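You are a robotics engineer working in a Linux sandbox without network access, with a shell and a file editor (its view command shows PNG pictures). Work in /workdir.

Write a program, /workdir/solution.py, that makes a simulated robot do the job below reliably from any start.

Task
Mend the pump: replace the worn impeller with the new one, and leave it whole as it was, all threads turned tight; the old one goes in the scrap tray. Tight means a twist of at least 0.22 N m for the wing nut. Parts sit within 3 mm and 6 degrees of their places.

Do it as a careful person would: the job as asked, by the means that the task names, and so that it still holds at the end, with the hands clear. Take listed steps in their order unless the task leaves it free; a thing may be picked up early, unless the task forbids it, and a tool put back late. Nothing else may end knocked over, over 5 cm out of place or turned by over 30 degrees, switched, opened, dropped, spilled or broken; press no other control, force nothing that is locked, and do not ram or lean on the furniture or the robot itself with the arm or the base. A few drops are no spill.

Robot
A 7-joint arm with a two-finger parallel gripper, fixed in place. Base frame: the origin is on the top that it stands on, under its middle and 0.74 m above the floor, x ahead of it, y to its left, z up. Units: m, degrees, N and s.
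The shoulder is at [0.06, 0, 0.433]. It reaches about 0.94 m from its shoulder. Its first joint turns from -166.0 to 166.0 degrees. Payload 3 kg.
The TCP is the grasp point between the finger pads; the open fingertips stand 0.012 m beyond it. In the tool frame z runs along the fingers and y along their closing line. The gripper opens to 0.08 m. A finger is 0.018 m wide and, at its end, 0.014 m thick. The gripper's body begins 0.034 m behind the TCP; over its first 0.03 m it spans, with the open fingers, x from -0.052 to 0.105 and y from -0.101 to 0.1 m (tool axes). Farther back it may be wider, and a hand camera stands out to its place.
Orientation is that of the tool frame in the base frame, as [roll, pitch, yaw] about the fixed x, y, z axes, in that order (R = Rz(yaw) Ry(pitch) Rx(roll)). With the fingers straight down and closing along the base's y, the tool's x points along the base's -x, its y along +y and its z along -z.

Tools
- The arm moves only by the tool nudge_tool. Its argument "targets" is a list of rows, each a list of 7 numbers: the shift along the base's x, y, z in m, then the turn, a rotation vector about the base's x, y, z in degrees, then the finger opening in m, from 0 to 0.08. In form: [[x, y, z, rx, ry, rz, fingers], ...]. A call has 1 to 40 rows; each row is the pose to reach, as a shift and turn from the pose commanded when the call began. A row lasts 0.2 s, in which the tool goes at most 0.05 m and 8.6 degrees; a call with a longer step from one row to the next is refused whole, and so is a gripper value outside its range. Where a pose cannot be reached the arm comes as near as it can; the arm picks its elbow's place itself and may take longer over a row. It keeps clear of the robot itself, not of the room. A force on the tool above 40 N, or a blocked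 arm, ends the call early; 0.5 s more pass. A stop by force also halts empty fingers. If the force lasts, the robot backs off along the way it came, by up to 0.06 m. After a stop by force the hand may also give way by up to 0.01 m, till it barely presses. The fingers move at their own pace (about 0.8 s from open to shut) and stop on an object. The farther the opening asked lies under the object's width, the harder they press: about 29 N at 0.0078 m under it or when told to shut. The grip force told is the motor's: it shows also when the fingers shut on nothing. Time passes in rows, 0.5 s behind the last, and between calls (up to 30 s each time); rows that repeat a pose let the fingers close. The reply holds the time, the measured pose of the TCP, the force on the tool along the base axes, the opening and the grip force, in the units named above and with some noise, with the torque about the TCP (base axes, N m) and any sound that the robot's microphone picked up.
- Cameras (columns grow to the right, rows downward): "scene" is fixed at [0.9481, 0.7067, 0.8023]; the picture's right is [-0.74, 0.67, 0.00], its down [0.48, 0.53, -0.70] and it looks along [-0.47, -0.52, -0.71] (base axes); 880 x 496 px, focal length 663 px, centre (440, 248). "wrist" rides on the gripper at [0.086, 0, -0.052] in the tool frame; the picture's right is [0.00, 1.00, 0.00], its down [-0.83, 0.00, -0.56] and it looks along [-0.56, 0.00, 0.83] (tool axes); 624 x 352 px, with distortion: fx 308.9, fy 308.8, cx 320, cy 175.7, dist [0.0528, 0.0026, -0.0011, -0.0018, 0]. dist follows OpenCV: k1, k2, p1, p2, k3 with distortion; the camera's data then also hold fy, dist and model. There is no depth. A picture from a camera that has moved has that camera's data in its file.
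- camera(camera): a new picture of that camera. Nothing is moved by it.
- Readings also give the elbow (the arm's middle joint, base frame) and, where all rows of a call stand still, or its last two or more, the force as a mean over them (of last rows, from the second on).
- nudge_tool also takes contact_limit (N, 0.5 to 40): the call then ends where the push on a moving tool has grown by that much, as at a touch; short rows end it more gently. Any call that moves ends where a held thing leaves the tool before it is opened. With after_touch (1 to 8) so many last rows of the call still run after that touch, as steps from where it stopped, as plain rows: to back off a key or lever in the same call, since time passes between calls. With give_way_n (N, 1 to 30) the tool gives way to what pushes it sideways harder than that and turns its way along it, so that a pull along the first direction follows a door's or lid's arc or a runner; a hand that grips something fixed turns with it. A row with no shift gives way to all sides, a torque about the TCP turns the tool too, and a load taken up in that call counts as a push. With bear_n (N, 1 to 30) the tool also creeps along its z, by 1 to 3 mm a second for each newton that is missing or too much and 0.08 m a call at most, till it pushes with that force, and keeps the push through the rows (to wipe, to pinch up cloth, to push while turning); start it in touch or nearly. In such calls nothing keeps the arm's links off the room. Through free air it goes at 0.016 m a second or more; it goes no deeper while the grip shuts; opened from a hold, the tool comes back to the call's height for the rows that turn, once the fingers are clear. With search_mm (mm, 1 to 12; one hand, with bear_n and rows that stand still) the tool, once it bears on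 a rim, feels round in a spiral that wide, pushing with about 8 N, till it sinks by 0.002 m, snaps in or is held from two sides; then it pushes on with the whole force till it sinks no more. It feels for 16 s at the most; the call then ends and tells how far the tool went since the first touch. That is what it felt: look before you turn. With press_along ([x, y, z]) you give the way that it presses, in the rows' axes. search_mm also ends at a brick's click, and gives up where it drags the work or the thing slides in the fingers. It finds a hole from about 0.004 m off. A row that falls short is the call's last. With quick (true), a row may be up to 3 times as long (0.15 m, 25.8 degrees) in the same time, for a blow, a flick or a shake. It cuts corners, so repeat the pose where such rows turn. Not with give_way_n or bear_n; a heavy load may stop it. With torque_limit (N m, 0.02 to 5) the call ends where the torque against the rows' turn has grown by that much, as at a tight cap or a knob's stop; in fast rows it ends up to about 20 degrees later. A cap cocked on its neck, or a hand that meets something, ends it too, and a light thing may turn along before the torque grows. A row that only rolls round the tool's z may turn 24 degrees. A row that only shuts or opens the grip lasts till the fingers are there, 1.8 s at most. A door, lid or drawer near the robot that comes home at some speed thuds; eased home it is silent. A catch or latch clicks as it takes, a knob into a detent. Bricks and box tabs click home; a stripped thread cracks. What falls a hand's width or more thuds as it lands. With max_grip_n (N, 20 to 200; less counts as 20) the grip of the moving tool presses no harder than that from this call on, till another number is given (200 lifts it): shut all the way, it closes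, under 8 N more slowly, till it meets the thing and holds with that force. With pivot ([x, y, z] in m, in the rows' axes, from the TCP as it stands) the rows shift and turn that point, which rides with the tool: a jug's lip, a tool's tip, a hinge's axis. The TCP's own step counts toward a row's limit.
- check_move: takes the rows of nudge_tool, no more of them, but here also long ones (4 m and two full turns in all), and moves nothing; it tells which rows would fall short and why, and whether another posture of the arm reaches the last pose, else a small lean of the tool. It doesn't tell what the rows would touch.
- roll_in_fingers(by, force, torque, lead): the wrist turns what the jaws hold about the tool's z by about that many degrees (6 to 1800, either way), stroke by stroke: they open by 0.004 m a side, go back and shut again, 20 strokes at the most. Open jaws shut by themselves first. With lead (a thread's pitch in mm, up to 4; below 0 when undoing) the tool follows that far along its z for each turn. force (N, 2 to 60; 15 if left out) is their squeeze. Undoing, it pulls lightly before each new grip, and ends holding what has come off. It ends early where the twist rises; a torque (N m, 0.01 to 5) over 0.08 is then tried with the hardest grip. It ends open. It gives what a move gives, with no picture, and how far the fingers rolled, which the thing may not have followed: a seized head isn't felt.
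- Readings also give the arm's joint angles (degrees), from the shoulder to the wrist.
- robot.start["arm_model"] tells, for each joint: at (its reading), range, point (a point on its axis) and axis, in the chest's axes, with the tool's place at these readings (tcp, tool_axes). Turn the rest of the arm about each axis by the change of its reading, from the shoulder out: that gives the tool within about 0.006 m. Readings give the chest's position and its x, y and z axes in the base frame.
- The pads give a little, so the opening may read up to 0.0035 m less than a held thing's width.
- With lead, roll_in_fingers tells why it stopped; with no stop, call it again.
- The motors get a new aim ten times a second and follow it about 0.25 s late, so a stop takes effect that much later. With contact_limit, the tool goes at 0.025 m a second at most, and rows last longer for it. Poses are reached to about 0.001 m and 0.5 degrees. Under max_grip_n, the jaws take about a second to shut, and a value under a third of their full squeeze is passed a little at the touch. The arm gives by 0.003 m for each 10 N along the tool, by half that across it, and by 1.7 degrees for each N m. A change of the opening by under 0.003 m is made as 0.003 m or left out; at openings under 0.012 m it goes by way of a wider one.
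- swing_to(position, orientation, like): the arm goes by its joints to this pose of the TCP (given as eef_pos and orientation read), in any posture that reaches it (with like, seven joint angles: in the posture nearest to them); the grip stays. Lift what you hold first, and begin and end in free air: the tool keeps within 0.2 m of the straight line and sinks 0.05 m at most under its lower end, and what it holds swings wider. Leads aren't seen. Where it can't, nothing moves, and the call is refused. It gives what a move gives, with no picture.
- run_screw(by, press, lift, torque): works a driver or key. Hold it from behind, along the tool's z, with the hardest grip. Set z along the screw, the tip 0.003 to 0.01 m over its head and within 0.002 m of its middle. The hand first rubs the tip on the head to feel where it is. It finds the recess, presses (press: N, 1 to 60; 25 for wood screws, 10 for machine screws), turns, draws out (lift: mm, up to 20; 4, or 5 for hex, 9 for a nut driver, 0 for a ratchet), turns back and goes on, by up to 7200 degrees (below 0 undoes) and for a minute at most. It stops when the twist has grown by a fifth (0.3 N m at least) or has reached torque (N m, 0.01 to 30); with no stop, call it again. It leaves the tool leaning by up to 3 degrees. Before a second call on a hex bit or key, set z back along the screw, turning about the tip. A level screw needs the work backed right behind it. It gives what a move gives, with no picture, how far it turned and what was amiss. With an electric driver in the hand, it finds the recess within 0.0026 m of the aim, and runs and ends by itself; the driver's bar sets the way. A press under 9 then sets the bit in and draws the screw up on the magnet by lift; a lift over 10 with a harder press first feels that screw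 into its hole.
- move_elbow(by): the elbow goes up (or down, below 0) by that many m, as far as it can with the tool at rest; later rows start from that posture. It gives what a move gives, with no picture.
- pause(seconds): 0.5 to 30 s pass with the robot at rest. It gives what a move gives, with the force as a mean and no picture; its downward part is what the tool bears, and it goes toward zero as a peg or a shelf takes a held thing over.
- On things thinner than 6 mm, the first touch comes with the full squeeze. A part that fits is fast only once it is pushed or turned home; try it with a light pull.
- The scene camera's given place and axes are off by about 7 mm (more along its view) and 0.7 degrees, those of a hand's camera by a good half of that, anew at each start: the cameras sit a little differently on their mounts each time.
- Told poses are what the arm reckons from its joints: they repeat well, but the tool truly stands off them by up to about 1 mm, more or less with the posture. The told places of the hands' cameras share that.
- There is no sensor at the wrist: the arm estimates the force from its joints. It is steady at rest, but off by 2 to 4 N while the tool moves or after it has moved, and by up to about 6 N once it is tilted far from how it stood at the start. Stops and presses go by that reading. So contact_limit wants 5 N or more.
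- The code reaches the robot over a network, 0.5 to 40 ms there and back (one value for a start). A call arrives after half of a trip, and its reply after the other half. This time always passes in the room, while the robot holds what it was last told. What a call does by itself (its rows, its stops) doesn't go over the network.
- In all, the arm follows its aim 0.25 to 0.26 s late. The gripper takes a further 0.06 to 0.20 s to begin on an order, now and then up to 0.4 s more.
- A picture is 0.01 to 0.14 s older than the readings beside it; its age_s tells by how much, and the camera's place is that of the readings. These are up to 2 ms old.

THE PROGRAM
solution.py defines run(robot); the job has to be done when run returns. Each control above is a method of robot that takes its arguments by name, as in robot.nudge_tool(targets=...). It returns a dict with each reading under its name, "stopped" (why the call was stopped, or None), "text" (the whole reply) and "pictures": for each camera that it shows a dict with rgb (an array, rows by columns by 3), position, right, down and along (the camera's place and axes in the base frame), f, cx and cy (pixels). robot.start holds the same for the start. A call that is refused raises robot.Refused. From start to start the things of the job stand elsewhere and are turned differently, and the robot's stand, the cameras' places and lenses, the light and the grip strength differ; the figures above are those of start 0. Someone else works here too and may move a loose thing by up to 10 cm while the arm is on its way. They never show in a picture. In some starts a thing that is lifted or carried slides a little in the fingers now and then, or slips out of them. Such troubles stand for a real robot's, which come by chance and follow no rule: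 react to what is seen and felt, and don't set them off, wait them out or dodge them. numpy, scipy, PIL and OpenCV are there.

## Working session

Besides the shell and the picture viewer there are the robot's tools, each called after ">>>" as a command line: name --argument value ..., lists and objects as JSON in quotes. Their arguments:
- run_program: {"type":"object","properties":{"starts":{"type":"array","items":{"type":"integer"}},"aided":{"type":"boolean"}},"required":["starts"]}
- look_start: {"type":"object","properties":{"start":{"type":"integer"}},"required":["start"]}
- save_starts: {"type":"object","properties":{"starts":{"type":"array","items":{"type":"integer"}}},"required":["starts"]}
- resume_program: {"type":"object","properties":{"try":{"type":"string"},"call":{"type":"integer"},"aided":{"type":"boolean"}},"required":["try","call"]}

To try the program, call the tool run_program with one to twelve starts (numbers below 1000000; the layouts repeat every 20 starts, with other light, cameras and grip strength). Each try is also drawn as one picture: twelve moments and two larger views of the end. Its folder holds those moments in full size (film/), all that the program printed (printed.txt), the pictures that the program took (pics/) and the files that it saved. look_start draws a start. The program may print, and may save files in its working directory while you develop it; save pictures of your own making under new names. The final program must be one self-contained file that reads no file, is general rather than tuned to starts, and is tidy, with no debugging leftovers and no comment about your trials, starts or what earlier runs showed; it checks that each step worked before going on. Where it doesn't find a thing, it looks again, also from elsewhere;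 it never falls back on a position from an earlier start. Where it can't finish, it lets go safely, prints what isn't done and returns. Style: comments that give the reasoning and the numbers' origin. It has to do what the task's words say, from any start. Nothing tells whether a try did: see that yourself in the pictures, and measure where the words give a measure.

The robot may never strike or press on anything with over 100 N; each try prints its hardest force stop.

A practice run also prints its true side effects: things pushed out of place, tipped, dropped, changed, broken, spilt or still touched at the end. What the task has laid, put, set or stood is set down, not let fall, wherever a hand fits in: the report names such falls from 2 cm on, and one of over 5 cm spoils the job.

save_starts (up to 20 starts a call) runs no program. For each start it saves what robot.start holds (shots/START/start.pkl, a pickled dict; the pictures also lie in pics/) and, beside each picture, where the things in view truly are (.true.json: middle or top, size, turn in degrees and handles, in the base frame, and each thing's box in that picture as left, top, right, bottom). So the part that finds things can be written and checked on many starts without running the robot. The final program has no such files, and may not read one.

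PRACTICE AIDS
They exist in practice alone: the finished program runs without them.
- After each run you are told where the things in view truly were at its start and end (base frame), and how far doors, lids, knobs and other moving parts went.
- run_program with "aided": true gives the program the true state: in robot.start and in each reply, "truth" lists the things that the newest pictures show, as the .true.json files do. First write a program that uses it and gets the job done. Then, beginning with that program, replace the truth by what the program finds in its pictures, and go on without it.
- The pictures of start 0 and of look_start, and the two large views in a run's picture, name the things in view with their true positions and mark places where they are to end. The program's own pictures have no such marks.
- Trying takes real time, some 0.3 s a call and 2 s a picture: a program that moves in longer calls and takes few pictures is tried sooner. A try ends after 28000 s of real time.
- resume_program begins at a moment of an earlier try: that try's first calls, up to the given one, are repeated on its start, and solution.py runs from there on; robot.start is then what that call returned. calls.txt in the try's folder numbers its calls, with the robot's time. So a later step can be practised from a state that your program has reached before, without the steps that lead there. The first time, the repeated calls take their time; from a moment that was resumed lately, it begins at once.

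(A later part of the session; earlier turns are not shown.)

```bash
cd /workdir && cat dev/p1_*.py dev/p2_*.py
```

```text
from functools import cached_property, partial
from itertools import product

import numpy as np
import cv2
from scipy.ndimage import gaussian_filter
from scipy.optimize import least_squares, minimize
from scipy.spatial.transform import Rotation as Rot

UP = np.array([0.0, 0.0, 1.0])


class Trouble(Exception):
    """A step did not work and cannot be put right."""


class Lost(Trouble):
    """A part has slipped out of the fingers, or does not stand where it was put."""


def wrap(angle, period=360.0):
    return (angle + period / 2) % period - period / 2


def heading(angle):
    return np.array([np.cos(np.radians(angle)), np.sin(np.radians(angle)), 0.0])


def angle_of(v):
    return float(np.degrees(np.arctan2(v[1], v[0])))


def spin(angle):
    return Rot.from_euler("z", angle, degrees=True).as_matrix()


def at_height(p, z):
    return np.array([p[0], p[1], z])


def flat_distance(p, q):
    return float(np.hypot(p[0] - q[0], p[1] - q[1]))


def best_first(hits):
    """Tuples that begin with a rating, in its order."""
    return sorted(hits, key=lambda hit: -hit[0])


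class Pose:
    """A place p and axes R."""

    def __init__(self, p, R=np.eye(3)):
        self.p, self.R = np.array(p, float), np.array(R, float)

    def __call__(self, points):
        return np.asarray(points, float) @ self.R.T + self.p

    def __matmul__(self, other):
        return Pose(self(other.p), self.R @ other.R)

    def inverse(self):
        return Pose(-self.R.T @ self.p, self.R.T)

    def moved(self, shift=(0, 0, 0), turn=(0, 0, 0)):
        """Shifted, and turned about its own origin by a rotation vector in degrees."""
        return Pose(self.p + shift, Rot.from_rotvec(turn, degrees=True).as_matrix() @ self.R)

    @property
    def yaw(self):
        return angle_of(self.R[:, 0])

    @property
    def tilt(self):
        return float(np.degrees(np.arccos(np.clip(self.R[2, 2], -1, 1))))


# ---------------------------------------------------------------- the arm

SHOULDER = np.array([0.06, 0.0, 0.433])
CAMERA_IN_TOOL = np.array([0.086, 0.0, -0.052])
VIEW_IN_TOOL = np.array([-0.56, 0.0, 0.83])
FINGERTIP = 0.012          # the fingertips stand this far beyond the TCP
STIFFNESS = 3300.0         # N/m along the tool: it gives 0.003 m for each 10 N
TRAVEL_Z = 0.16            # what hangs 0.03 under the TCP still clears the nuts' top at 0.118


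def hand(p, yaw, lean=0.0):
    """Tool pose with the fingers down and the hand camera looking along the heading `yaw`.

    The jaws close across that heading. A lean tips the hand about the closing
    line toward the heading, which raises the camera."""
    return Pose(p, spin(yaw) @ Rot.from_euler("y", lean, degrees=True).as_matrix() @ np.diag([-1.0, 1.0, -1.0]))


def view(target, distance, yaw, lean=0.0):
    """Tool pose from which the hand camera looks at a point from this distance."""
    R = hand(target, yaw, lean).R
    return Pose(target - R @ (CAMERA_IN_TOOL + distance * VIEW_IN_TOOL), R)


def hand_yaw(pose):
    return angle_of(pose.R[:, 1]) - 90.0


def hand_lean(pose):
    return float(np.degrees(np.arctan2(pose.R[2, 0], -pose.R[2, 2])))


def bearing(p):
    return angle_of(np.asarray(p) - SHOULDER)


def wrist_turn(pose):
    """The hand's yaw against the arm's plane. The last joint allows -119 to 209, middle 45."""
    return wrap(hand_yaw(pose) - bearing(pose.p) - 45.0) + 45.0


def wrist_is_free(pose):
    return abs(wrist_turn(pose) - 45.0) < 140.0


class Kinematics:
    """The arm's chain, from robot.start["arm_model"]."""

    def __init__(self, start):
        model, chest = start["arm_model"], np.array(start["chest position"])
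        self.zero, self.range = np.array(model["at"]), np.array(model["range"])
        self.points = np.array(model["point"]) + chest
        self.axes = np.array(model["axis"]) / np.linalg.norm(model["axis"], axis=1)[:, None]
        self.tool = Pose(np.array(model["tcp"]) + chest, Rot.from_matrix(np.array(model["tool_axes"]).T).as_matrix())

    def forward(self, joints):
        turns = Rot.from_rotvec(self.axes * (joints - self.zero)[:, None], degrees=True).as_matrix()
        link, points, axes = Pose(np.zeros(3)), [], []
        for point, axis, R in zip(self.points, self.axes, turns):
            points.append(link(point))
            axes.append(link.R @ axis)
            link = link @ Pose(point - R @ point, R)
        return link @ self.tool, np.array(points), np.array(axes)

    def upright(self, pose):
        """Joint angles for a pose with the elbow up and the wrist unflipped, or None."""
        joints = np.array([bearing(pose.p), 30.0, 0.0, 130.0, 0.0, 20.0, -wrist_turn(pose)])
        weight = np.array([1, 1, 0.3, 1, 0.3, 1, 1])   # the two twisting joints move least
        for _ in range(40):
            tool, points, axes = self.forward(joints)
            error = np.r_[pose.p - tool.p, 0.3 * Rot.from_matrix(pose.R @ tool.R.T).as_rotvec()]
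            if np.linalg.norm(error) < 3e-4:
                inside = np.all((joints > self.range[:, 0] + 3) & (joints < self.range[:, 1] - 3))
                return joints if inside else None
            J = np.vstack([np.cross(axes, tool.p - points).T, 0.3 * axes.T]) * weight
            step = np.degrees(weight * (J.T @ np.linalg.solve(J @ J.T + 1e-5 * np.eye(6), error)))
            joints = joints + step * min(1.0, 15.0 / np.abs(step).max())
        return None

    def reaches(self, pose):
        """Under about -5 degrees at the sixth joint the arm takes to a flipped wrist, and can't reach out again."""
        joints = self.upright(pose)
        return joints is not None and joints[5] > -5 and joints[3] > 35


class Arm:
    """Moves of the tool, and its latest readings."""

    def __init__(self, robot):
        self.robot, self.reply = robot, robot.start
        self.kinematics = Kinematics(robot.start)
        self.opening = 0.08
        self.carrying = False
        # Rows count from the commanded pose. The measured one lies some 0.0003 m off it, anew with each move,
        # which is much against the fits' play; so the commanded pose is reckoned along.
        self.aim = self.pose

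    @property
    def pose(self):
        return Pose(self.p, Rot.from_euler("xyz", self.reply["orientation"], degrees=True).as_matrix())

    @property
    def p(self):
        return np.array(self.reply["eef_pos"])

    @property
    def yaw(self):
        return hand_yaw(self.pose)

    @property
    def width(self):
        return self.reply["width"]

    @property
    def twist(self):
        return self.reply["torque"][2]

    def send(self, rows, **options):
        """Run these rows. Returns why they were stopped, or None."""
        rows = np.array(rows, float)
        self.reply = self.robot.nudge_tool(targets=rows.tolist(), **options)
        stopped, shift, turn = self.reply["stopped"], rows[-1, :3], rows[-1, 3:6]
        if stopped and "contact_limit" in options:   # it stays on the rows' line
            share = (self.p - self.aim.p) @ shift / (shift @ shift + 1e-12)
            self.aim = self.aim.moved(share * shift, share * turn)
        else:
            self.aim = self.pose if stopped or "bear_n" in options else self.aim.moved(shift, turn)
        if self.carrying and (self.width < self.opening + 0.0015 or "left the tool" in (stopped or "")):
            self.carrying = False
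            raise Lost("the part slipped out of the fingers")
        return stopped

    def shift(self, by=(0, 0, 0), turn=0.0, step=0.02, turn_step=8.0, rest=0, **options):
        """Shift, and roll about the vertical, from the commanded pose."""
        by = np.array(by, float)
        n = max(1, int(np.ceil(max(np.linalg.norm(by) / step, abs(turn) / turn_step) - 1e-9)))
        n = min(n, 40 - rest)
        rows = [[*(by * k / n), 0, 0, turn * k / n, self.opening] for k in range(1, n + 1)]
        return self.send(rows + rows[-1:] * rest, **options)

    def roll(self, turn, pitch=0.0, step=23.0, **options):
        """Roll the upright tool, following a thread's pitch. Only a true roll is allowed such long rows."""
        try:
            return self.shift(UP * pitch * turn / 360, turn, turn_step=step, rest=1, **options)
        except self.robot.Refused:
            return self.shift(UP * pitch * turn / 360, turn, rest=1, **options)

    def jaws(self, opening):
        self.opening, self.carrying = opening, False
        for _ in range(3):   # a finger's first touch on a fixed thing may count as a force stop
            if not self.shift(max_grip_n=200):
                break

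    def miss(self, goal):
        """How far the tool is from a pose, in m; a degree counts as a millimetre."""
        here = self.pose
        return max(np.linalg.norm(goal.p - here.p), np.degrees(Rot.from_matrix(goal.R @ here.R.T).magnitude()) / 1000)

    def follow(self, path, rest=1, **options):
        """Go through these poses, which lie a row's step apart at most."""
        for first in range(0, len(path), 38):
            rows = [[*(q.p - self.aim.p), *Rot.from_matrix(q.R @ self.aim.R.T).as_rotvec(degrees=True), self.opening]
                    for q in path[first:first + 38]]
            if self.send(rows + rows[-1:] * rest, **options):
                return self.reply["stopped"]
            if not options:   # in free air the readings slowly trim the reckoning, and at once if the arm fell short
                here, share = self.pose, 1.0 if self.miss(self.aim) > 0.003 else 0.15
                turn = Rot.from_matrix(here.R @ self.aim.R.T).as_rotvec(degrees=True)
                self.aim = self.aim.moved(share * (here.p - self.aim.p), share * turn)
        return None

    def line(self, goal, step=0.03, **options):
        """Straight to a pose by the shortest turn."""
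        shift, turn = goal.p - self.aim.p, Rot.from_matrix(goal.R @ self.aim.R.T).as_rotvec(degrees=True)
        n = max(1, int(np.ceil(max(np.linalg.norm(shift) / step, np.linalg.norm(turn) / 8.0))))
        return self.follow([self.aim.moved(shift * k / n, turn * k / n) for k in range(1, n + 1)], **options)

    def at_height(self, z):
        return Pose(at_height(self.aim.p, z), self.aim.R)

    def rise(self, z):
        if self.p[2] < z - 0.004 and self.line(self.at_height(z), rest=0):
            raise Trouble("the hand was stopped on its way up")

    def arc(self, goal, z):
        """Rows at the height z round the shoulder to above a pose. The hand turns as its last joint allows,
        and upright if it turns far: a lean toward the forearm's line would flip the wrist."""
        ends = np.array([[bearing(q.p), flat_distance(q.p, SHOULDER), max(z, q.p[2]), wrist_turn(q), hand_lean(q)]
                         for q in (self.aim, goal)])
        if abs(ends[1, 3] - ends[0, 3]) > 45 and np.abs(ends[:, 4]).max() > 2:
            ends = ends[[0, 0, 1, 1]]
            ends[1:3, 1], ends[1:3, 4] = np.clip(ends[1:3, 1], 0.4, 0.72), 0
        path = []
        for first, change in zip(ends, np.diff(ends, axis=0)):
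            length = np.linalg.norm([np.radians(change[0]) * ends[:, 1].max(), change[1], change[2]])
            n = max(1, int(np.ceil(max(length / 0.035, np.hypot(change[0] + change[3], change[4]) / 7.5))))
            path += [hand(at_height(SHOULDER + r * heading(b), height), b + turn, lean)
                     for b, r, height, turn, lean in first + np.outer(np.arange(1, n + 1) / n, change)]
        return path

    def unflip(self):
        """Wind a flipped wrist back, high over the bench: the fifth joint first, with the sixth kept bent."""
        self.rise(0.3)
        now, out = np.array(self.reply["joint angles"]), bearing(self.p)
        goal = self.kinematics.upright(hand(at_height(SHOULDER + 0.45 * heading(out), 0.35), out + 45))
        between = np.r_[goal[:5], -25, goal[6]]
        offset = self.kinematics.forward(now)[0].inverse() @ self.aim
        self.follow([self.kinematics.forward(joints)[0] @ offset
                     for joints in (*np.linspace(now, between, 70), *np.linspace(between, goal, 16))])

    def travel(self, goal, z):
        """Up to the height z, across, and straight down to a pose in free air."""
        self.rise(z)
        for _ in range(3):
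            path = self.arc(goal, z)
            stopped = self.follow(path, rest=0)
            # Near the base the elbow drifts sideways, and in the end that flips the wrist.
            if abs(self.reply["joint angles"][4]) > 35:
                self.reply = self.robot.move_elbow(by=0.2)
            if abs(self.reply["joint angles"][4]) > 110 and not stopped:
                self.unflip()
            elif stopped or self.miss(path[-1]) < 0.005:
                break
        if stopped or self.line(goal) or self.miss(goal) > 0.006:
            raise Trouble("the arm did not get to its place")

    def feel_to(self, goal, step=0.003):
        """Slowly to a pose. False where a touch ends the way; as the force reading jitters, it has to come twice."""
        for _ in range(4):
            before = self.p
            if not self.line(goal, step, contact_limit=7):
                return True
            if np.linalg.norm(self.p - before) < 0.0015:
                break
        return False

    def lower(self, z, step=0.002):
        """Straight down till the tool touches, to the height z at most. True if it touched."""
        return not self.feel_to(self.at_height(z), step)

    def press(self, force):
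        """From a touch, push down with about this force till the tool sinks no more, and ease off."""
        for _ in range(8):
            z = self.p[2]
            self.shift(UP * (z - force / STIFFNESS - self.aim.p[2]), step=0.002, rest=1)
            if z - self.p[2] < 0.0005:
                break
        self.shift(UP * (self.p[2] - self.aim.p[2]), rest=1)

    def ease_in(self, force):
        """For a held part that binds or stands on a rim: rock it under this push, then feel round for the hole."""
        self.send([[0, 0, 0, 0, 0, turn, self.opening] for turn in (1, 2, 2, 1, 0, -1, -2, -2, -1, 0, 0)], bear_n=force)
        self.shift(rest=2, bear_n=force, search_mm=3)


# ---------------------------------------------------------------- room for the hand

def block_points(x, y, z, gap=0.012):
    """Points on the skin of a box."""
    axes = [np.linspace(lo, hi, max(2, int(np.ceil((hi - lo) / gap)) + 1)) for lo, hi in (x, y, z)]
    grid = np.stack(np.meshgrid(*axes, indexing="ij"), -1)
    skin = np.ones(grid.shape[:3], bool)
    skin[1:-1, 1:-1, 1:-1] = False
    return grid[skin]


# The hand in tool axes. Its outer bounds are given; the split into boxes is read off the scene pictures.
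HAND_POINTS = np.vstack([
    block_points((-0.022, 0.022), (-0.101, 0.101), (-0.060, -0.034)),         # body
    block_points((-0.032, 0.032), (-0.101, 0.101), (-0.105, -0.060)),
    block_points((-0.052, -0.022), (-0.020, 0.020), (-0.086, -0.046)),        # box on its back
    block_points((0.070, 0.096), (-0.018, 0.018), (-0.086, -0.050)),          # camera
    block_points((0.096, 0.107), (-0.018, 0.018), (-0.080, -0.066)),
    block_points((0.032, 0.070), (-0.010, 0.010), (-0.102, -0.068)),          # its stalk
    block_points((-0.050, 0.050), (-0.060, 0.060), (-0.200, -0.105), 0.025),  # wrist
    block_points((-0.065, 0.065), (-0.065, 0.065), (-0.340, -0.200), 0.035)])


def finger_points(opening):
    """A finger is 0.018 wide, 0.014 thick at its end and about twice that at its root."""
    return np.array([[x, side * (opening / 2 + share * thick), z]
                     for z, thick in ((0.012, 0.014), (0.002, 0.014), (-0.010, 0.017), (-0.022, 0.023), (-0.034, 0.028))
                     for side in (-1, 1) for share in (0, 0.5, 1) for x in (-0.009, 0, 0.009)])


def box(pose, x, y, z):
    """Distance function of a box with these bounds in the axes of a pose."""
    bounds, back = np.array([x, y, z]), pose.inverse()

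    def distance(points):
        beyond = np.abs(back(points) - bounds.mean(1)) - (bounds[:, 1] - bounds[:, 0]) / 2
        return np.linalg.norm(np.maximum(beyond, 0), axis=-1) + np.minimum(beyond.max(-1), 0)
    return distance


def column(foot, radius, top):
    """Distance function of an upright cylinder."""
    def distance(points):
        beyond = np.stack([np.hypot(points[..., 0] - foot[0], points[..., 1] - foot[1]) - radius,
                           points[..., 2] - top], -1)
        return np.linalg.norm(np.maximum(beyond, 0), axis=-1) + np.minimum(beyond.max(-1), 0)
    return distance


def clearance(points, obstacles):
    return min(float(distance(points).min()) for distance in obstacles)


# The plate that the robot is bolted to, measured in the scene pictures.
STAND = box(Pose(np.zeros(3)), (-0.21, 0.145), (-0.14, 0.22), (0.0, 0.105))


def room(pose, opening, obstacles, shut=None):
    """The gap between the hand at this pose and the nearest obstacle, or between its body and the bench.
    With `shut`, the fingers' way to that width counts too: they are not to pinch something else along."""
    body = pose(HAND_POINTS)
    fingers = [pose(finger_points(width)) for width in (np.linspace(shut, opening, 4) if shut else [opening])]
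    return min(clearance(np.vstack([body, *fingers]), obstacles), body[:, 2].min())
```

```bash
cd /workdir && cat dev/p3_*.py dev/p4_*.py
```

```text
# ---------------------------------------------------------------- seeing

class Picture:
    """A picture with its camera. Colours are kept as log ratios, which shade doesn't change."""

    def __init__(self, data, mount=None, white=None):
        self.rgb = data["rgb"]
        self.told = Pose(data["position"], Rot.from_matrix(np.c_[data["right"], data["down"], data["along"]]).as_matrix())
        self.camera = self.told @ mount if mount else self.told
        self.lens = np.array([[data["f"], 0, data["cx"]], [0, data.get("fy", data["f"]), data["cy"]], [0, 0, 1.0]])
        self.dist = np.array(data.get("dist", np.zeros(5)), float)
        self.size = np.array(self.rgb.shape[1::-1])
        self.likeness = {}   # by shape
        # The offset keeps the grain in deep shadow from looking like colour.
        logs = np.log(cv2.GaussianBlur(self.rgb.astype(np.float32), (0, 0), 0.7) + 4)
        self.logs, ratios = logs, logs[..., ::2] - logs[..., 1:2]
        self.white = self.grey_of(ratios) if white is None else white
        self.red, self.blue = np.moveaxis(ratios - self.white, -1, 0)
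        # Polished metal that mirrors a lamp has no colour left. The sensor's white is 240.
        dim = min(1.3 * np.median(self.rgb[..., 1]), 215)
        self.glare = np.clip((np.exp(logs[..., 1]) - dim) / (235 - dim), 0, 1).astype(np.float32)

    @staticmethod
    def grey_of(ratios):
        """The colour cast: the commonest colour near neutral, which is the bench's."""
        ratios, grey = ratios[::4, ::4].reshape(-1, 2), np.zeros(2, np.float32)
        for reach in (0.35, 0.2, 0.12, 0.08):
            near = np.linalg.norm(ratios - grey, axis=1) < reach
            grey = np.median(ratios[near], axis=0) if near.any() else grey
        return grey

    @cached_property
    def grain(self):
        """The direction of the edges as (cos, sin) of its doubled angle, fading out where there is no edge."""
        across, down = cv2.Sobel(self.logs, -1, 1, 0) / 8, cv2.Sobel(self.logs, -1, 0, 1) / 8
        xx, yy, xy = (across * across).mean(-1), (down * down).mean(-1), (across * down).mean(-1)
        return cv2.GaussianBlur(np.dstack([xx - yy, 2 * xy]) / (xx + yy + 0.03 ** 2)[..., None], (0, 0), 0.8)

    def project(self, points, camera=None):
        camera = camera or self.camera
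        local = (np.asarray(points, float) - camera.p) @ camera.R
        depth = np.maximum(local[..., 2], 0.01)
        x, y = local[..., 0] / depth, local[..., 1] / depth
        k1, k2, p1, p2, k3 = self.dist
        r2 = np.minimum(x * x + y * y, 4.0)
        radial = 1 + r2 * (k1 + r2 * (k2 + r2 * k3))
        x, y = x * radial + 2 * p1 * x * y + p2 * (r2 + 2 * x * x), y * radial + p1 * (r2 + 2 * y * y) + 2 * p2 * x * y
        return np.stack([x, y], -1) * np.diag(self.lens)[:2] + self.lens[:2, 2]

    def rays(self, pixels):
        flat = cv2.undistortPoints(np.asarray(pixels, float).reshape(-1, 1, 2), self.lens, self.dist)[:, 0]
        return np.c_[flat, np.ones(len(flat))] @ self.camera.R.T

    def on_level(self, pixel, z):
        ray = self.rays(pixel)[0]
        return self.camera.p + ray * (z - self.camera.p[2]) / ray[2]

    def shows(self, pixels, margin=2):
        return np.all((pixels >= margin) & (pixels < self.size - margin), axis=-1)


def sample(image, pixels):
    pixels = pixels.astype(np.float32)
    return cv2.remap(image, pixels[..., 0], pixels[..., 1], cv2.INTER_LINEAR, borderMode=cv2.BORDER_REPLICATE)


def squares(middle, reach, cell):
    """The middles of the level squares that cover a circle."""
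    count = np.ceil(reach / cell - 0.5)
    steps = np.arange(-count, count + 1) * cell
    return [middle + [x, y, 0] for x in steps for y in steps if np.hypot(x, y) < reach + cell]


def drum(radius, bottom, top, x=0.0, sides=24):
    ring = np.array([radius * heading(360.0 * k / sides) + [x, 0, 0] for k in range(sides)])
    return np.vstack([ring + UP * bottom, ring + UP * top])


def plate(corners, thickness):
    """An upright plate with these (x, z) corners."""
    return np.array([[x, side * thickness / 2, z] for x, z in corners for side in (-1, 1)])


def star(count, *pieces):
    return [piece @ spin(360.0 * k / count).T for k in range(count) for piece in pieces]


class Shape:
    """A thing's outside as convex pieces about the middle of its foot, and its colour.

    `hue` weighs the red and blue log ratios so that grey gives 0 and the thing about 1 or more.
    `tilts` are the turns about its x axis at which it comes to rest: upright, on its side, and others."""

    def __init__(self, pieces, period, hue, tilts=(0,), shiny=False):
        self.pieces, self.period, self.hue, self.tilts, self.shiny = pieces, period, hue, tilts, shiny
        self.corners = np.vstack(pieces)
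        self.radius, self.height = np.hypot(*self.corners[:, :2].T).max(), self.corners[:, 2].max()

    def middle(self, pose):
        return pose(UP * self.height / 2)

    def resting(self, place, yaw, tilt):
        """The pose with its middle over a place and its lowest corner at that place's height."""
        pose = Pose(np.zeros(3), spin(yaw) @ Rot.from_euler("x", tilt, degrees=True).as_matrix())
        return pose.moved(place - at_height(self.middle(pose), pose(self.corners)[:, 2].min()))

    def colour(self, picture):
        return self.hue[0] * picture.red + self.hue[1] * picture.blue + self.shiny * picture.glare

    def likeness(self, picture):
        if self not in picture.likeness:
            picture.likeness[self] = np.clip(self.colour(picture), 0, 1.2)
        return picture.likeness[self]

    def hulls(self, picture, pose):
        """Each piece's outline in the picture, as corners of the shape and as pixels."""
        for piece in self.pieces:
            pixels = picture.project(pose(piece))
            order = cv2.convexHull(pixels.astype(np.float32), returnPoints=False)[:, 0]
            yield piece[order], pixels[order]

    def outline(self, picture, pose):
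        """Points of the shape along its outline, 2 pixels apart, and the outward directions there."""
        points, pixels, normals, owner, walls = [], [], [], [], []
        for k, (corners, hull) in enumerate(self.hulls(picture, pose)):
            sides = np.roll(hull, -1, 0) - hull
            length = np.linalg.norm(sides, axis=1) + 1e-9
            outward = np.c_[sides[:, 1], -sides[:, 0]] / length[:, None]
            way = np.r_[0, np.cumsum(length)]
            stops = np.arange(0, way[-1], max(2.0, way[-1] / 300))
            side = np.searchsorted(way, stops, "right") - 1
            share = ((stops - way[side]) / length[side])[:, None]
            points.append(corners[side] + share * (np.roll(corners, -1, 0) - corners)[side])
            pixels.append(hull[side] + share * sides[side])
            normals.append(outward[side])
            owner.append(np.full(len(side), k))
            walls.append((outward, np.sum(outward * hull, 1)))
        points, pixels, normals, owner = map(np.concatenate, (points, pixels, normals, owner))
        free = picture.shows(pixels, 4)
        for k, (outward, offset) in enumerate(walls):
            free &= (owner == k) | (((pixels + 2 * normals) @ outward.T - offset).max(1) > 1.0)
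        return points[free], normals[free]

    def edges(self, picture, pose, reach):
        """Outline points, their directions, the pixels where the colour ends, and the share that has such an end."""
        points, normals = self.outline(picture, pose)
        if len(points) < 8:
            return points[:0], normals[:0], normals[:0], 0.0
        pixels = picture.project(pose(points))
        along = np.arange(-reach - 2, reach + 2.1, 0.25)
        profile = sample(self.likeness(picture), pixels[:, None] + along[:, None] * normals[:, None])
        total = np.cumsum(profile, axis=1) - profile / 2
        drop = (2 * total[:, 8:-8] - total[:, :-16] - total[:, 16:]) / 8   # from 2 pixels inside to 2 outside
        at = np.argmax(drop, axis=1)
        good = (drop.max(1) > 0.2) & (at > 0) & (at < drop.shape[1] - 1)
        found = pixels + along[at + 8, None] * normals
        return points[good], normals[good], found[good], good.mean()

    def slide(self, picture, pose, reach):
        """Slide the shape's silhouette over the picture by up to `reach` m. Returns the best match and its pose."""
        hulls = [hull for _, hull in self.hulls(picture, pose)]
        middle = self.middle(pose)
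        scale = picture.lens[0, 0] / np.linalg.norm(middle - picture.camera.p)
        rim, window = int(3 + 0.2 * self.radius * scale), int(2 + reach * scale)
        low = np.floor(np.vstack(hulls).min(0)).astype(int) - rim
        size = np.ceil(np.vstack(hulls).max(0)).astype(int) + rim - low
        if size.max() > picture.size[0]:
            return 0.0, pose
        silhouette = np.zeros(size[::-1], np.uint8)
        for hull in hulls:
            cv2.fillConvexPoly(silhouette, np.round((hull - low) * 16).astype(np.int32), 255, cv2.LINE_AA, 4)
        silhouette = cv2.GaussianBlur(silhouette.astype(np.float32) / 255, (0, 0), 1.0)
        silhouette -= silhouette.mean()
        patch = cv2.warpAffine(self.likeness(picture), np.c_[np.eye(2), window - low], tuple(size + 2 * window))
        # Correlation, with a floor under the spread so that faint stains don't count.
        mean, square = (cv2.blur(image, tuple(size), anchor=(0, 0))[:2 * window + 1, :2 * window + 1]
                        for image in (patch, patch * patch))
        spread = np.sqrt(np.maximum(square - mean * mean, 0) + 0.05 * silhouette.var())
        match = cv2.matchTemplate(patch, silhouette, cv2.TM_CCORR) / (silhouette.size * silhouette.std() * spread)
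        _, score, _, at = cv2.minMaxLoc(match)
        moved = picture.on_level(picture.project(middle) + np.array(at) - window, middle[2])
        return score, pose.moved(moved - middle)

    def coloured(self, picture, place, cell):
        """Whether the shape's colour shows in the square of this size about a place."""
        steps = np.linspace(-0.6 * cell, 0.6 * cell, int(cell / 0.002))
        pixels = picture.project(place + np.array([[[x, y, self.height / 2] for x in steps] for y in steps]))
        return np.sum((sample(self.likeness(picture), pixels) > 0.5) & picture.shows(pixels)) >= 4

    def yaws(self, tilt=0):
        """Turns to try: from one to the next the rim moves by about 0.004 m."""
        period = 360 if tilt % 180 else self.period
        return np.arange(0, period, np.clip(0.25 / self.radius, 6, 15)) if period else [0.0]

    def search(self, picture, near, reach, z=0.0):
        """Where the shape may stand at the height z within `reach` of a place: (match, pose), best first."""
        cell, found = max(self.radius, 0.03), []
        for place in squares(at_height(near, z), reach, cell):
            if self.coloured(picture, place, cell):
                score, pose = max((self.slide(picture, Pose(place, spin(yaw)), 0.7 * cell) for yaw in self.yaws()),
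                                  key=lambda hit: hit[0])
                if score > 0.4 and flat_distance(pose.p, near) < reach:
                    found.append((score, pose))
        best = []
        for score, pose in best_first(found):
            if all(flat_distance(pose.p, other.p) > self.radius for _, other in best):
                best.append((score, pose))
        return best

    def fit(self, pictures, pose, play=(0.02, 0.02, 0, 0, 0, 30)):
        """Lay the outline on the colour's edges. `play` tells how far each of the three shifts (m) and
        turns (degrees) may be off. Returns the pose and the share of the outline that is borne out."""
        play = np.array(play, float) * [1, 1, 1, 1, 1, self.period > 0]
        start, x, free = pose, np.zeros(np.count_nonzero(play)), np.diag(play)[:, play > 0]

        def posed(x):
            return start.moved(*np.split(free @ x, 2))

        for reach in (6, 4, 2, 2):
            seen = [(picture, self.edges(picture, posed(x), reach)) for picture in pictures]
            x = least_squares(lambda x: np.concatenate([misses(q, posed(x), e) for q, e in seen] + [x]),
                              x, loss="cauchy", f_scale=reach / 4, max_nfev=8).x
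        return posed(x), float(np.mean([edges[3] for _, edges in seen]))

    def turned(self, pictures, pose):
        """The pose turned about its axis so that the outline crosses the most contrast, of whatever colour."""
        def contrast(picture, pose):
            points, normals = self.outline(picture, pose)
            pixels = picture.project(pose(points))[:, None] + np.arange(-2, 2.1)[:, None] * normals[:, None]
            profile = sample(picture.logs, pixels) if len(points) else np.zeros((1, 5, 3))
            return np.minimum(np.linalg.norm(profile[:, 2:] - profile[:, :-2], axis=-1).max(1), 0.5).mean()

        poses = [pose.moved(turn=UP * turn) for turn in np.arange(-self.period / 2, self.period / 2, 2.0)]
        return max(poses, key=lambda pose: sum(contrast(picture, pose) for picture in pictures))

    def agreement(self, pictures, pose, shifts=np.zeros((1, 3))):
        """For each shift of the pose: the share of the outline that runs along edges with the shape's colour
        inside, whatever lies behind it. The two best pictures count, as it may be hidden in a third."""
        middle, shares = self.middle(pose), []
        for picture in pictures:
            points, normals = (values[::1 + len(values) // 200] for values in self.outline(picture, pose))
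            if len(points) < 20:
                shares.append(np.zeros(len(shifts)))
                continue
            pixels = picture.project(pose(points)) + (picture.project(middle + shifts) - picture.project(middle))[:, None]
            (x, y), grain = normals.T, sample(picture.grain, pixels)
            inside = np.minimum(2 * sample(self.likeness(picture), pixels - 1.5 * normals), 1) * picture.shows(pixels)
            shares.append(np.mean(inside * (grain[..., 0] * (x * x - y * y) + grain[..., 1] * 2 * x * y), axis=1))
        return np.sort(shares, axis=0)[-2:].mean(0)

    def scan(self, pictures, place, cell, tilt):
        """The best agreement, and its pose, for the shape resting with this tilt in the square about a place."""
        steps = np.arange(-cell / 2, cell / 2 + 1e-4, 0.0017)
        shifts = np.array([[x, y, 0] for x in steps for y in steps])
        poses = [self.resting(place, yaw, tilt) for yaw in self.yaws(tilt)]
        scores = np.array([self.agreement(pictures, pose, shifts) for pose in poses])
        turn, shift = np.unravel_index(np.argmax(scores), scores.shape)
        return scores.max(), poses[turn].moved(shifts[shift])

    def settle(self, pictures, pose):
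        """The best agreement near a pose, and its pose: the thing may lean on something."""
        def posed(x):   # in m at the middle and at the rim
            turned = pose.moved(turn=np.degrees(x[3:] / self.radius))
            moved = turned.moved(self.middle(pose) - self.middle(turned) + x[:3])
            return moved.moved(UP * max(0.0, -moved(self.corners)[:, 2].min()))   # not into the bench

        best = minimize(lambda x: -self.agreement(pictures, posed(x))[0], np.zeros(6), method="Nelder-Mead",
                        options={"initial_simplex": 0.004 * np.eye(7, 6, -1), "maxfev": 300})
        return -best.fun, posed(best.x)

    def askew(self, pictures, near):
        """The best agreement at any tilt, and its pose. The shape is laid, turned every way, into the space that
        has its colour in the pictures, so that colour has to be its own; the best turns are fitted to the edges."""
        cell, corner = 0.003, at_height(near - 0.15, 0)
        grid = corner + cell * np.moveaxis(np.indices((100, 100, 45)), 0, -1)
        colours = [sample(self.likeness(picture), pixels) * picture.shows(pixels)
                   for picture in pictures for pixels in [picture.project(grid.reshape(100, -1, 3))]]
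        space = gaussian_filter(np.minimum(np.sort(colours, axis=0)[:2].mean(0), 1).reshape(grid.shape[:3]), 0.7)
        thickest = grid.reshape(-1, 3)[np.argmax(gaussian_filter(space, 0.4 * self.radius / cell, mode="constant"))]
        middles = thickest + self.radius / 10 * (np.indices((7, 7, 7)).reshape(3, -1).T - 3)
        inner = np.vstack([(piece[::len(piece) // 8] + piece.mean(0)) / 2 for piece in self.pieces]) - UP * self.height / 2
        hits = []
        for R in Rot.random(1500, random_state=0).as_matrix():
            cells = np.round((middles[:, None] + inner @ R.T - corner) / cell).astype(int)
            filled = space.take(np.ravel_multi_index(cells.T, space.shape, mode="clip")).mean(0)
            hits.append((filled.max(), Pose(middles[np.argmax(filled)] - R[:, 2] * self.height / 2, R)))
        poses = [self.fit(pictures, pose, (0.01, 0.01, 0.01, 15, 15, 15))[0] for _, pose in best_first(hits)[:12]]
        return best_first((self.agreement(pictures, pose)[0], pose) for pose in poses)[0]


class GreyShape(Shape):
    """A shape as grey as the bench. Its silhouette is faint, so the edges of the end that shows count too."""

    def __init__(self, like):
        super().__init__(like.pieces, like.period, None, like.tilts)
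        self.ends = [Shape([np.clip(piece, [-1, -1, z], [1, 1, z + 0.0002]) for piece in like.pieces], like.period, None)
                     for z in (0, like.height - 0.0002)]

    def colour(self, picture):
        return 1 - np.hypot(picture.red, picture.blue) / 0.4

    def outline(self, picture, pose):
        end = self.ends[int(pose.inverse()(picture.camera.p)[2] > self.height / 2)]
        return tuple(map(np.concatenate, zip(super().outline(picture, pose), end.outline(picture, pose))))

    def cloud(self, pictures, points):
        """The densest cluster of the shape's size among those points in space that have no colour."""
        if len(points):
            greys = [sample(cv2.blur(self.likeness(q), (5, 5)), q.project(points)[None])[0] for q in pictures]
            points = points[np.median(greys, axis=0) > 0.3]
        if len(points):
            near = np.linalg.norm(points[:, None] - points, axis=-1) < self.radius + 0.003
            middle = points[near[np.argmax(near.sum(1))]].mean(0)
            points = points[np.linalg.norm(points - middle, axis=1) < self.radius + 0.008]
        return points

    def laid_into(self, pictures, cloud):
        """The pose, at any tilt, that takes in the most of a cloud of points and runs along the most edges."""
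        def filled(pose, shifts=np.zeros((1, 3))):
            x, y, z = np.moveaxis(pose.inverse()(cloud - shifts[:, None]), -1, 0)
            inside = (np.hypot(x, y) < self.radius + 0.002) & (z > -0.002) & (z < self.height + 0.002)
            return inside.mean(1) ** 2

        steps, top, hits = np.arange(-9, 10) * 0.0017, np.percentile(cloud[:, 2], 90), []
        shifts = np.array([[x, y, z] for x in steps for y in steps for z in (0, 0.003)])
        for tilt, count in ((0, 1), (18, 8), (36, 14), (54, 18), (72, 20), (90, 24)):   # the axis in steps of about 18
            for yaw, roll in product(np.arange(count) * 360 / count, np.arange(0, self.period, 15)):
                pose = self.resting(at_height(cloud.mean(0), 0), yaw, tilt) @ Pose(np.zeros(3), spin(roll))
                heights = pose(self.corners)[:, 2]
                pose = pose.moved(UP * max(top - heights.max(), -heights.min()))
                likely = shifts[np.argsort(-filled(pose, shifts))[:150]]
                scores = self.agreement(pictures, pose, likely) * filled(pose, likely)
                hits.append((scores.max(), pose.moved(likely[np.argmax(scores)])))
        settled = (self.settle(pictures, pose) for _, pose in best_first(hits)[:6])
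        return best_first((score * filled(pose)[0], pose) for score, pose in settled)[0][1]


def misses(picture, pose, edges, camera=None):
    """How many pixels the outline lies off the edges that were found for it."""
    points, normals, found, _ = edges
    return np.sum((picture.project(pose(points), camera) - found) * normals, axis=1)


def calibrate(pictures, shape, pose):
    """Where the hand camera truly sits, and where the shape stands, from views of it from several sides.

    The camera's told place is off by some millimetres, most of all along its view, and half a degree."""
    play = np.array([0.003, 0.003, 0.006, 0.4, 0.4, 0.4, 0.01, 0.01, 3.0])

    def unpack(x):
        x = x * play
        return Pose(np.zeros(3)).moved(x[:3], x[3:6]), pose.moved([x[6], x[7], 0], [0, 0, x[8]])

    def errors(x):
        mount, placed = unpack(x)
        return np.concatenate([misses(q, placed, edges, q.told @ mount) for q, edges in seen] + [x])

    x = np.zeros(9)
    for reach in (14, 8, 4, 2, 2):
        mount, placed = unpack(x)
        for picture in pictures:
            picture.camera = picture.told @ mount
        seen = [(picture, shape.edges(picture, placed, reach)) for picture in pictures]
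        x = least_squares(errors, x, loss="cauchy", f_scale=reach / 4, max_nfev=10).x
    return (*unpack(x), min(edges[3] for _, edges in seen))


# ---------------------------------------------------------------- the parts

STUD_CIRCLE = 0.056
BOARD_TOP = 0.018
YOKE = Shape(star(3, plate([(0, 0), (0, 0.007), (STUD_CIRCLE, 0), (STUD_CIRCLE, 0.007)], 0.0158),
                  drum(0.0103, 0, 0.007, STUD_CIRCLE)) + [drum(0.0117, 0, 0.0235)], 120, (1.8, 1.8), (0, 180))
CUP = Shape([np.vstack([drum(0.029, 0, 0.030, sides=48), drum(0.027, 0, 0.032, sides=48)])], 0, (0.7, -1.2), (0, 90))
IMPELLER = Shape(star(6, plate([(0, 0), (0, 0.02), (0.021, 0), (0.021, 0.02)], 0.003),
                      drum(0.0023, 0, 0.02, 0.0207, 8)) + [drum(0.0126, 0, 0.02)], 60, (-1.0, 1.2), (0, 90))
WORN_IMPELLER = GreyShape(IMPELLER)
NUT = Shape(star(2, plate([(0.006, 0), (0.0137, 0.005), (0.017, 0.0123), (0.0154, 0.018), (0.0105, 0.0175), (0.006, 0.0085)],
                          0.0028)) + [drum(0.0076, 0, 0.0086)], 180, (-2.0, -2.3), (0, 122, 90, 180), shiny=True)
TRAY = Shape([np.vstack([drum(0.012, 0, 0.03, sides=12) + [x, y, 0] for x in (-0.063, 0.063) for y in (-0.043, 0.043)])],
             180, (-2.0, -2.3))
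BOARD = Shape([np.array([[x, y, z] for x in (-0.1, 0.1) for y in (-0.07, 0.07) for z in (0, BOARD_TOP)])], 180, (1.5, -1.5))
STUD_ANGLES = (30.0, 150.0, 270.0)
# Heights over the bench at which the parts' feet stand on the pump.
CUP_SEAT, IMPELLER_SEAT, YOKE_SEAT, NUT_SEAT = 0.060, 0.066, 0.093, 0.100
TRAY_FLOOR = 0.004
TOPPLE = 43.0   # let go at a smaller tilt, a part drops on its foot; the wing nut's limit is the least, 49


class Part:
    """A thing of the job, how the jaws take it, and where it is.

    They hold it `width` apart, come round it `opening` apart with the TCP `grip_z` over its foot,
    and hold it true when the hand's yaw against its own is one of `yaws`. It goes home under `push` (N)."""

    def __init__(self, name, shape, width=None, opening=None, grip_z=None, yaws=(), push=8):
        self.name, self.shape, self.push = name, shape, push
        self.width, self.opening, self.grip_z, self.yaws = width, opening, grip_z, yaws
        self.topple = 72.0 if shape is YOKE else TOPPLE
        self.pose = None      # of its foot, where it stood last
        self.seat = None      # the same on the pump
        self.in_hand = None   # the same in tool axes, while it is held
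        self.searches = 0     # how often it had to be looked for after a fall

    def grip(self, yaw, lean=0.0):
        return hand(self.pose(UP * self.grip_z), yaw, lean)

    @property
    def has_vanes(self):
        return self.shape in (IMPELLER, WORN_IMPELLER)

    @property
    def may_wedge(self):
        """The gap between two vanes is just a finger wide, so a finger sticks fast in it unless they stand aslant."""
        return self.has_vanes and self.pose.tilt < 40

    def level_holds(self):
        """Where the jaws can take it as it lies, with a level closing line: (point, hand's yaw, opening)."""
        pose, middle = self.pose, UP * self.shape.height / 2
        if self.shape is YOKE:   # by the knob, or by an arm's end
            holds = ([(UP * (self.grip_z + 0.004), angle) for angle in range(0, 180, 20)]
                     + [(STUD_CIRCLE * heading(angle) + UP * 0.0035, angle + 90) for angle in (0, 120, 240)])
        elif self.shape is CUP:  # near the rim, if that is up
            holds = [(middle - UP * 0.01 * (pose.tilt > 120), angle) for angle in range(0, 180, 20)]
        else:                    # by the tips of the vanes or the wings
            holds = [(middle, angle) for angle in range(0, 180, self.shape.period)]
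        opening = max(self.opening, self.width + 0.015)
        lines = [(pose(point), pose.R @ heading(angle), opening) for point, angle in holds]
        if self.has_vanes and not self.may_wedge:   # between the tips too
            lines.append((pose(middle), np.cross(pose.R[:, 2], UP), opening))
        if self.has_vanes or self.shape is CUP:     # by its two ends
            lines.append((pose(middle), pose.R[:, 2], self.shape.height + 0.016))
        return [(point, angle_of(line) + side, opening)
                for point, line, opening in lines if abs(line[2]) < 0.37 for side in (-90, 90)]

    def turn_over(self):
        self.pose = self.pose @ Pose(UP * self.shape.height, np.diag([1.0, -1.0, -1.0]))

    def arms(self):
        return [box(self.pose @ Pose(np.zeros(3), spin(angle)), (0, YOKE.radius), (-0.01, 0.01), (0, 0.008))
                for angle in (0, 120, 240)]

    def solids(self):
        p, shape = self.pose.p, self.shape
        if shape is TRAY:
            return [box(self.pose @ Pose(np.zeros(3), spin(angle)), (half - 0.004, half), (-across, across), (0, 0.03))
                    for angle, half, across in ((0, 0.075, 0.055), (90, 0.055, 0.075), (180, 0.075, 0.055), (270, 0.055, 0.075))]
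        if shape is YOKE:
            return self.arms() + [column(p, 0.012, p[2] + shape.height)]
        return [column(p, shape.radius, p[2] + shape.height)]


def wing_nut(name):
    """Held by two flats of its eight-sided hub, with the fingertips 0.002 over its foot."""
    return Part(name, NUT, 0.0141, 0.042, 0.014, (-22.5, 22.5, 157.5, 202.5))


def impeller(name, shape, opening):
    """Held by the tips of two opposite vanes. It may be a push fit on the shaft."""
    return Part(name, shape, 0.0449, opening, 0.017, range(30, 360, 60), push=25)
```

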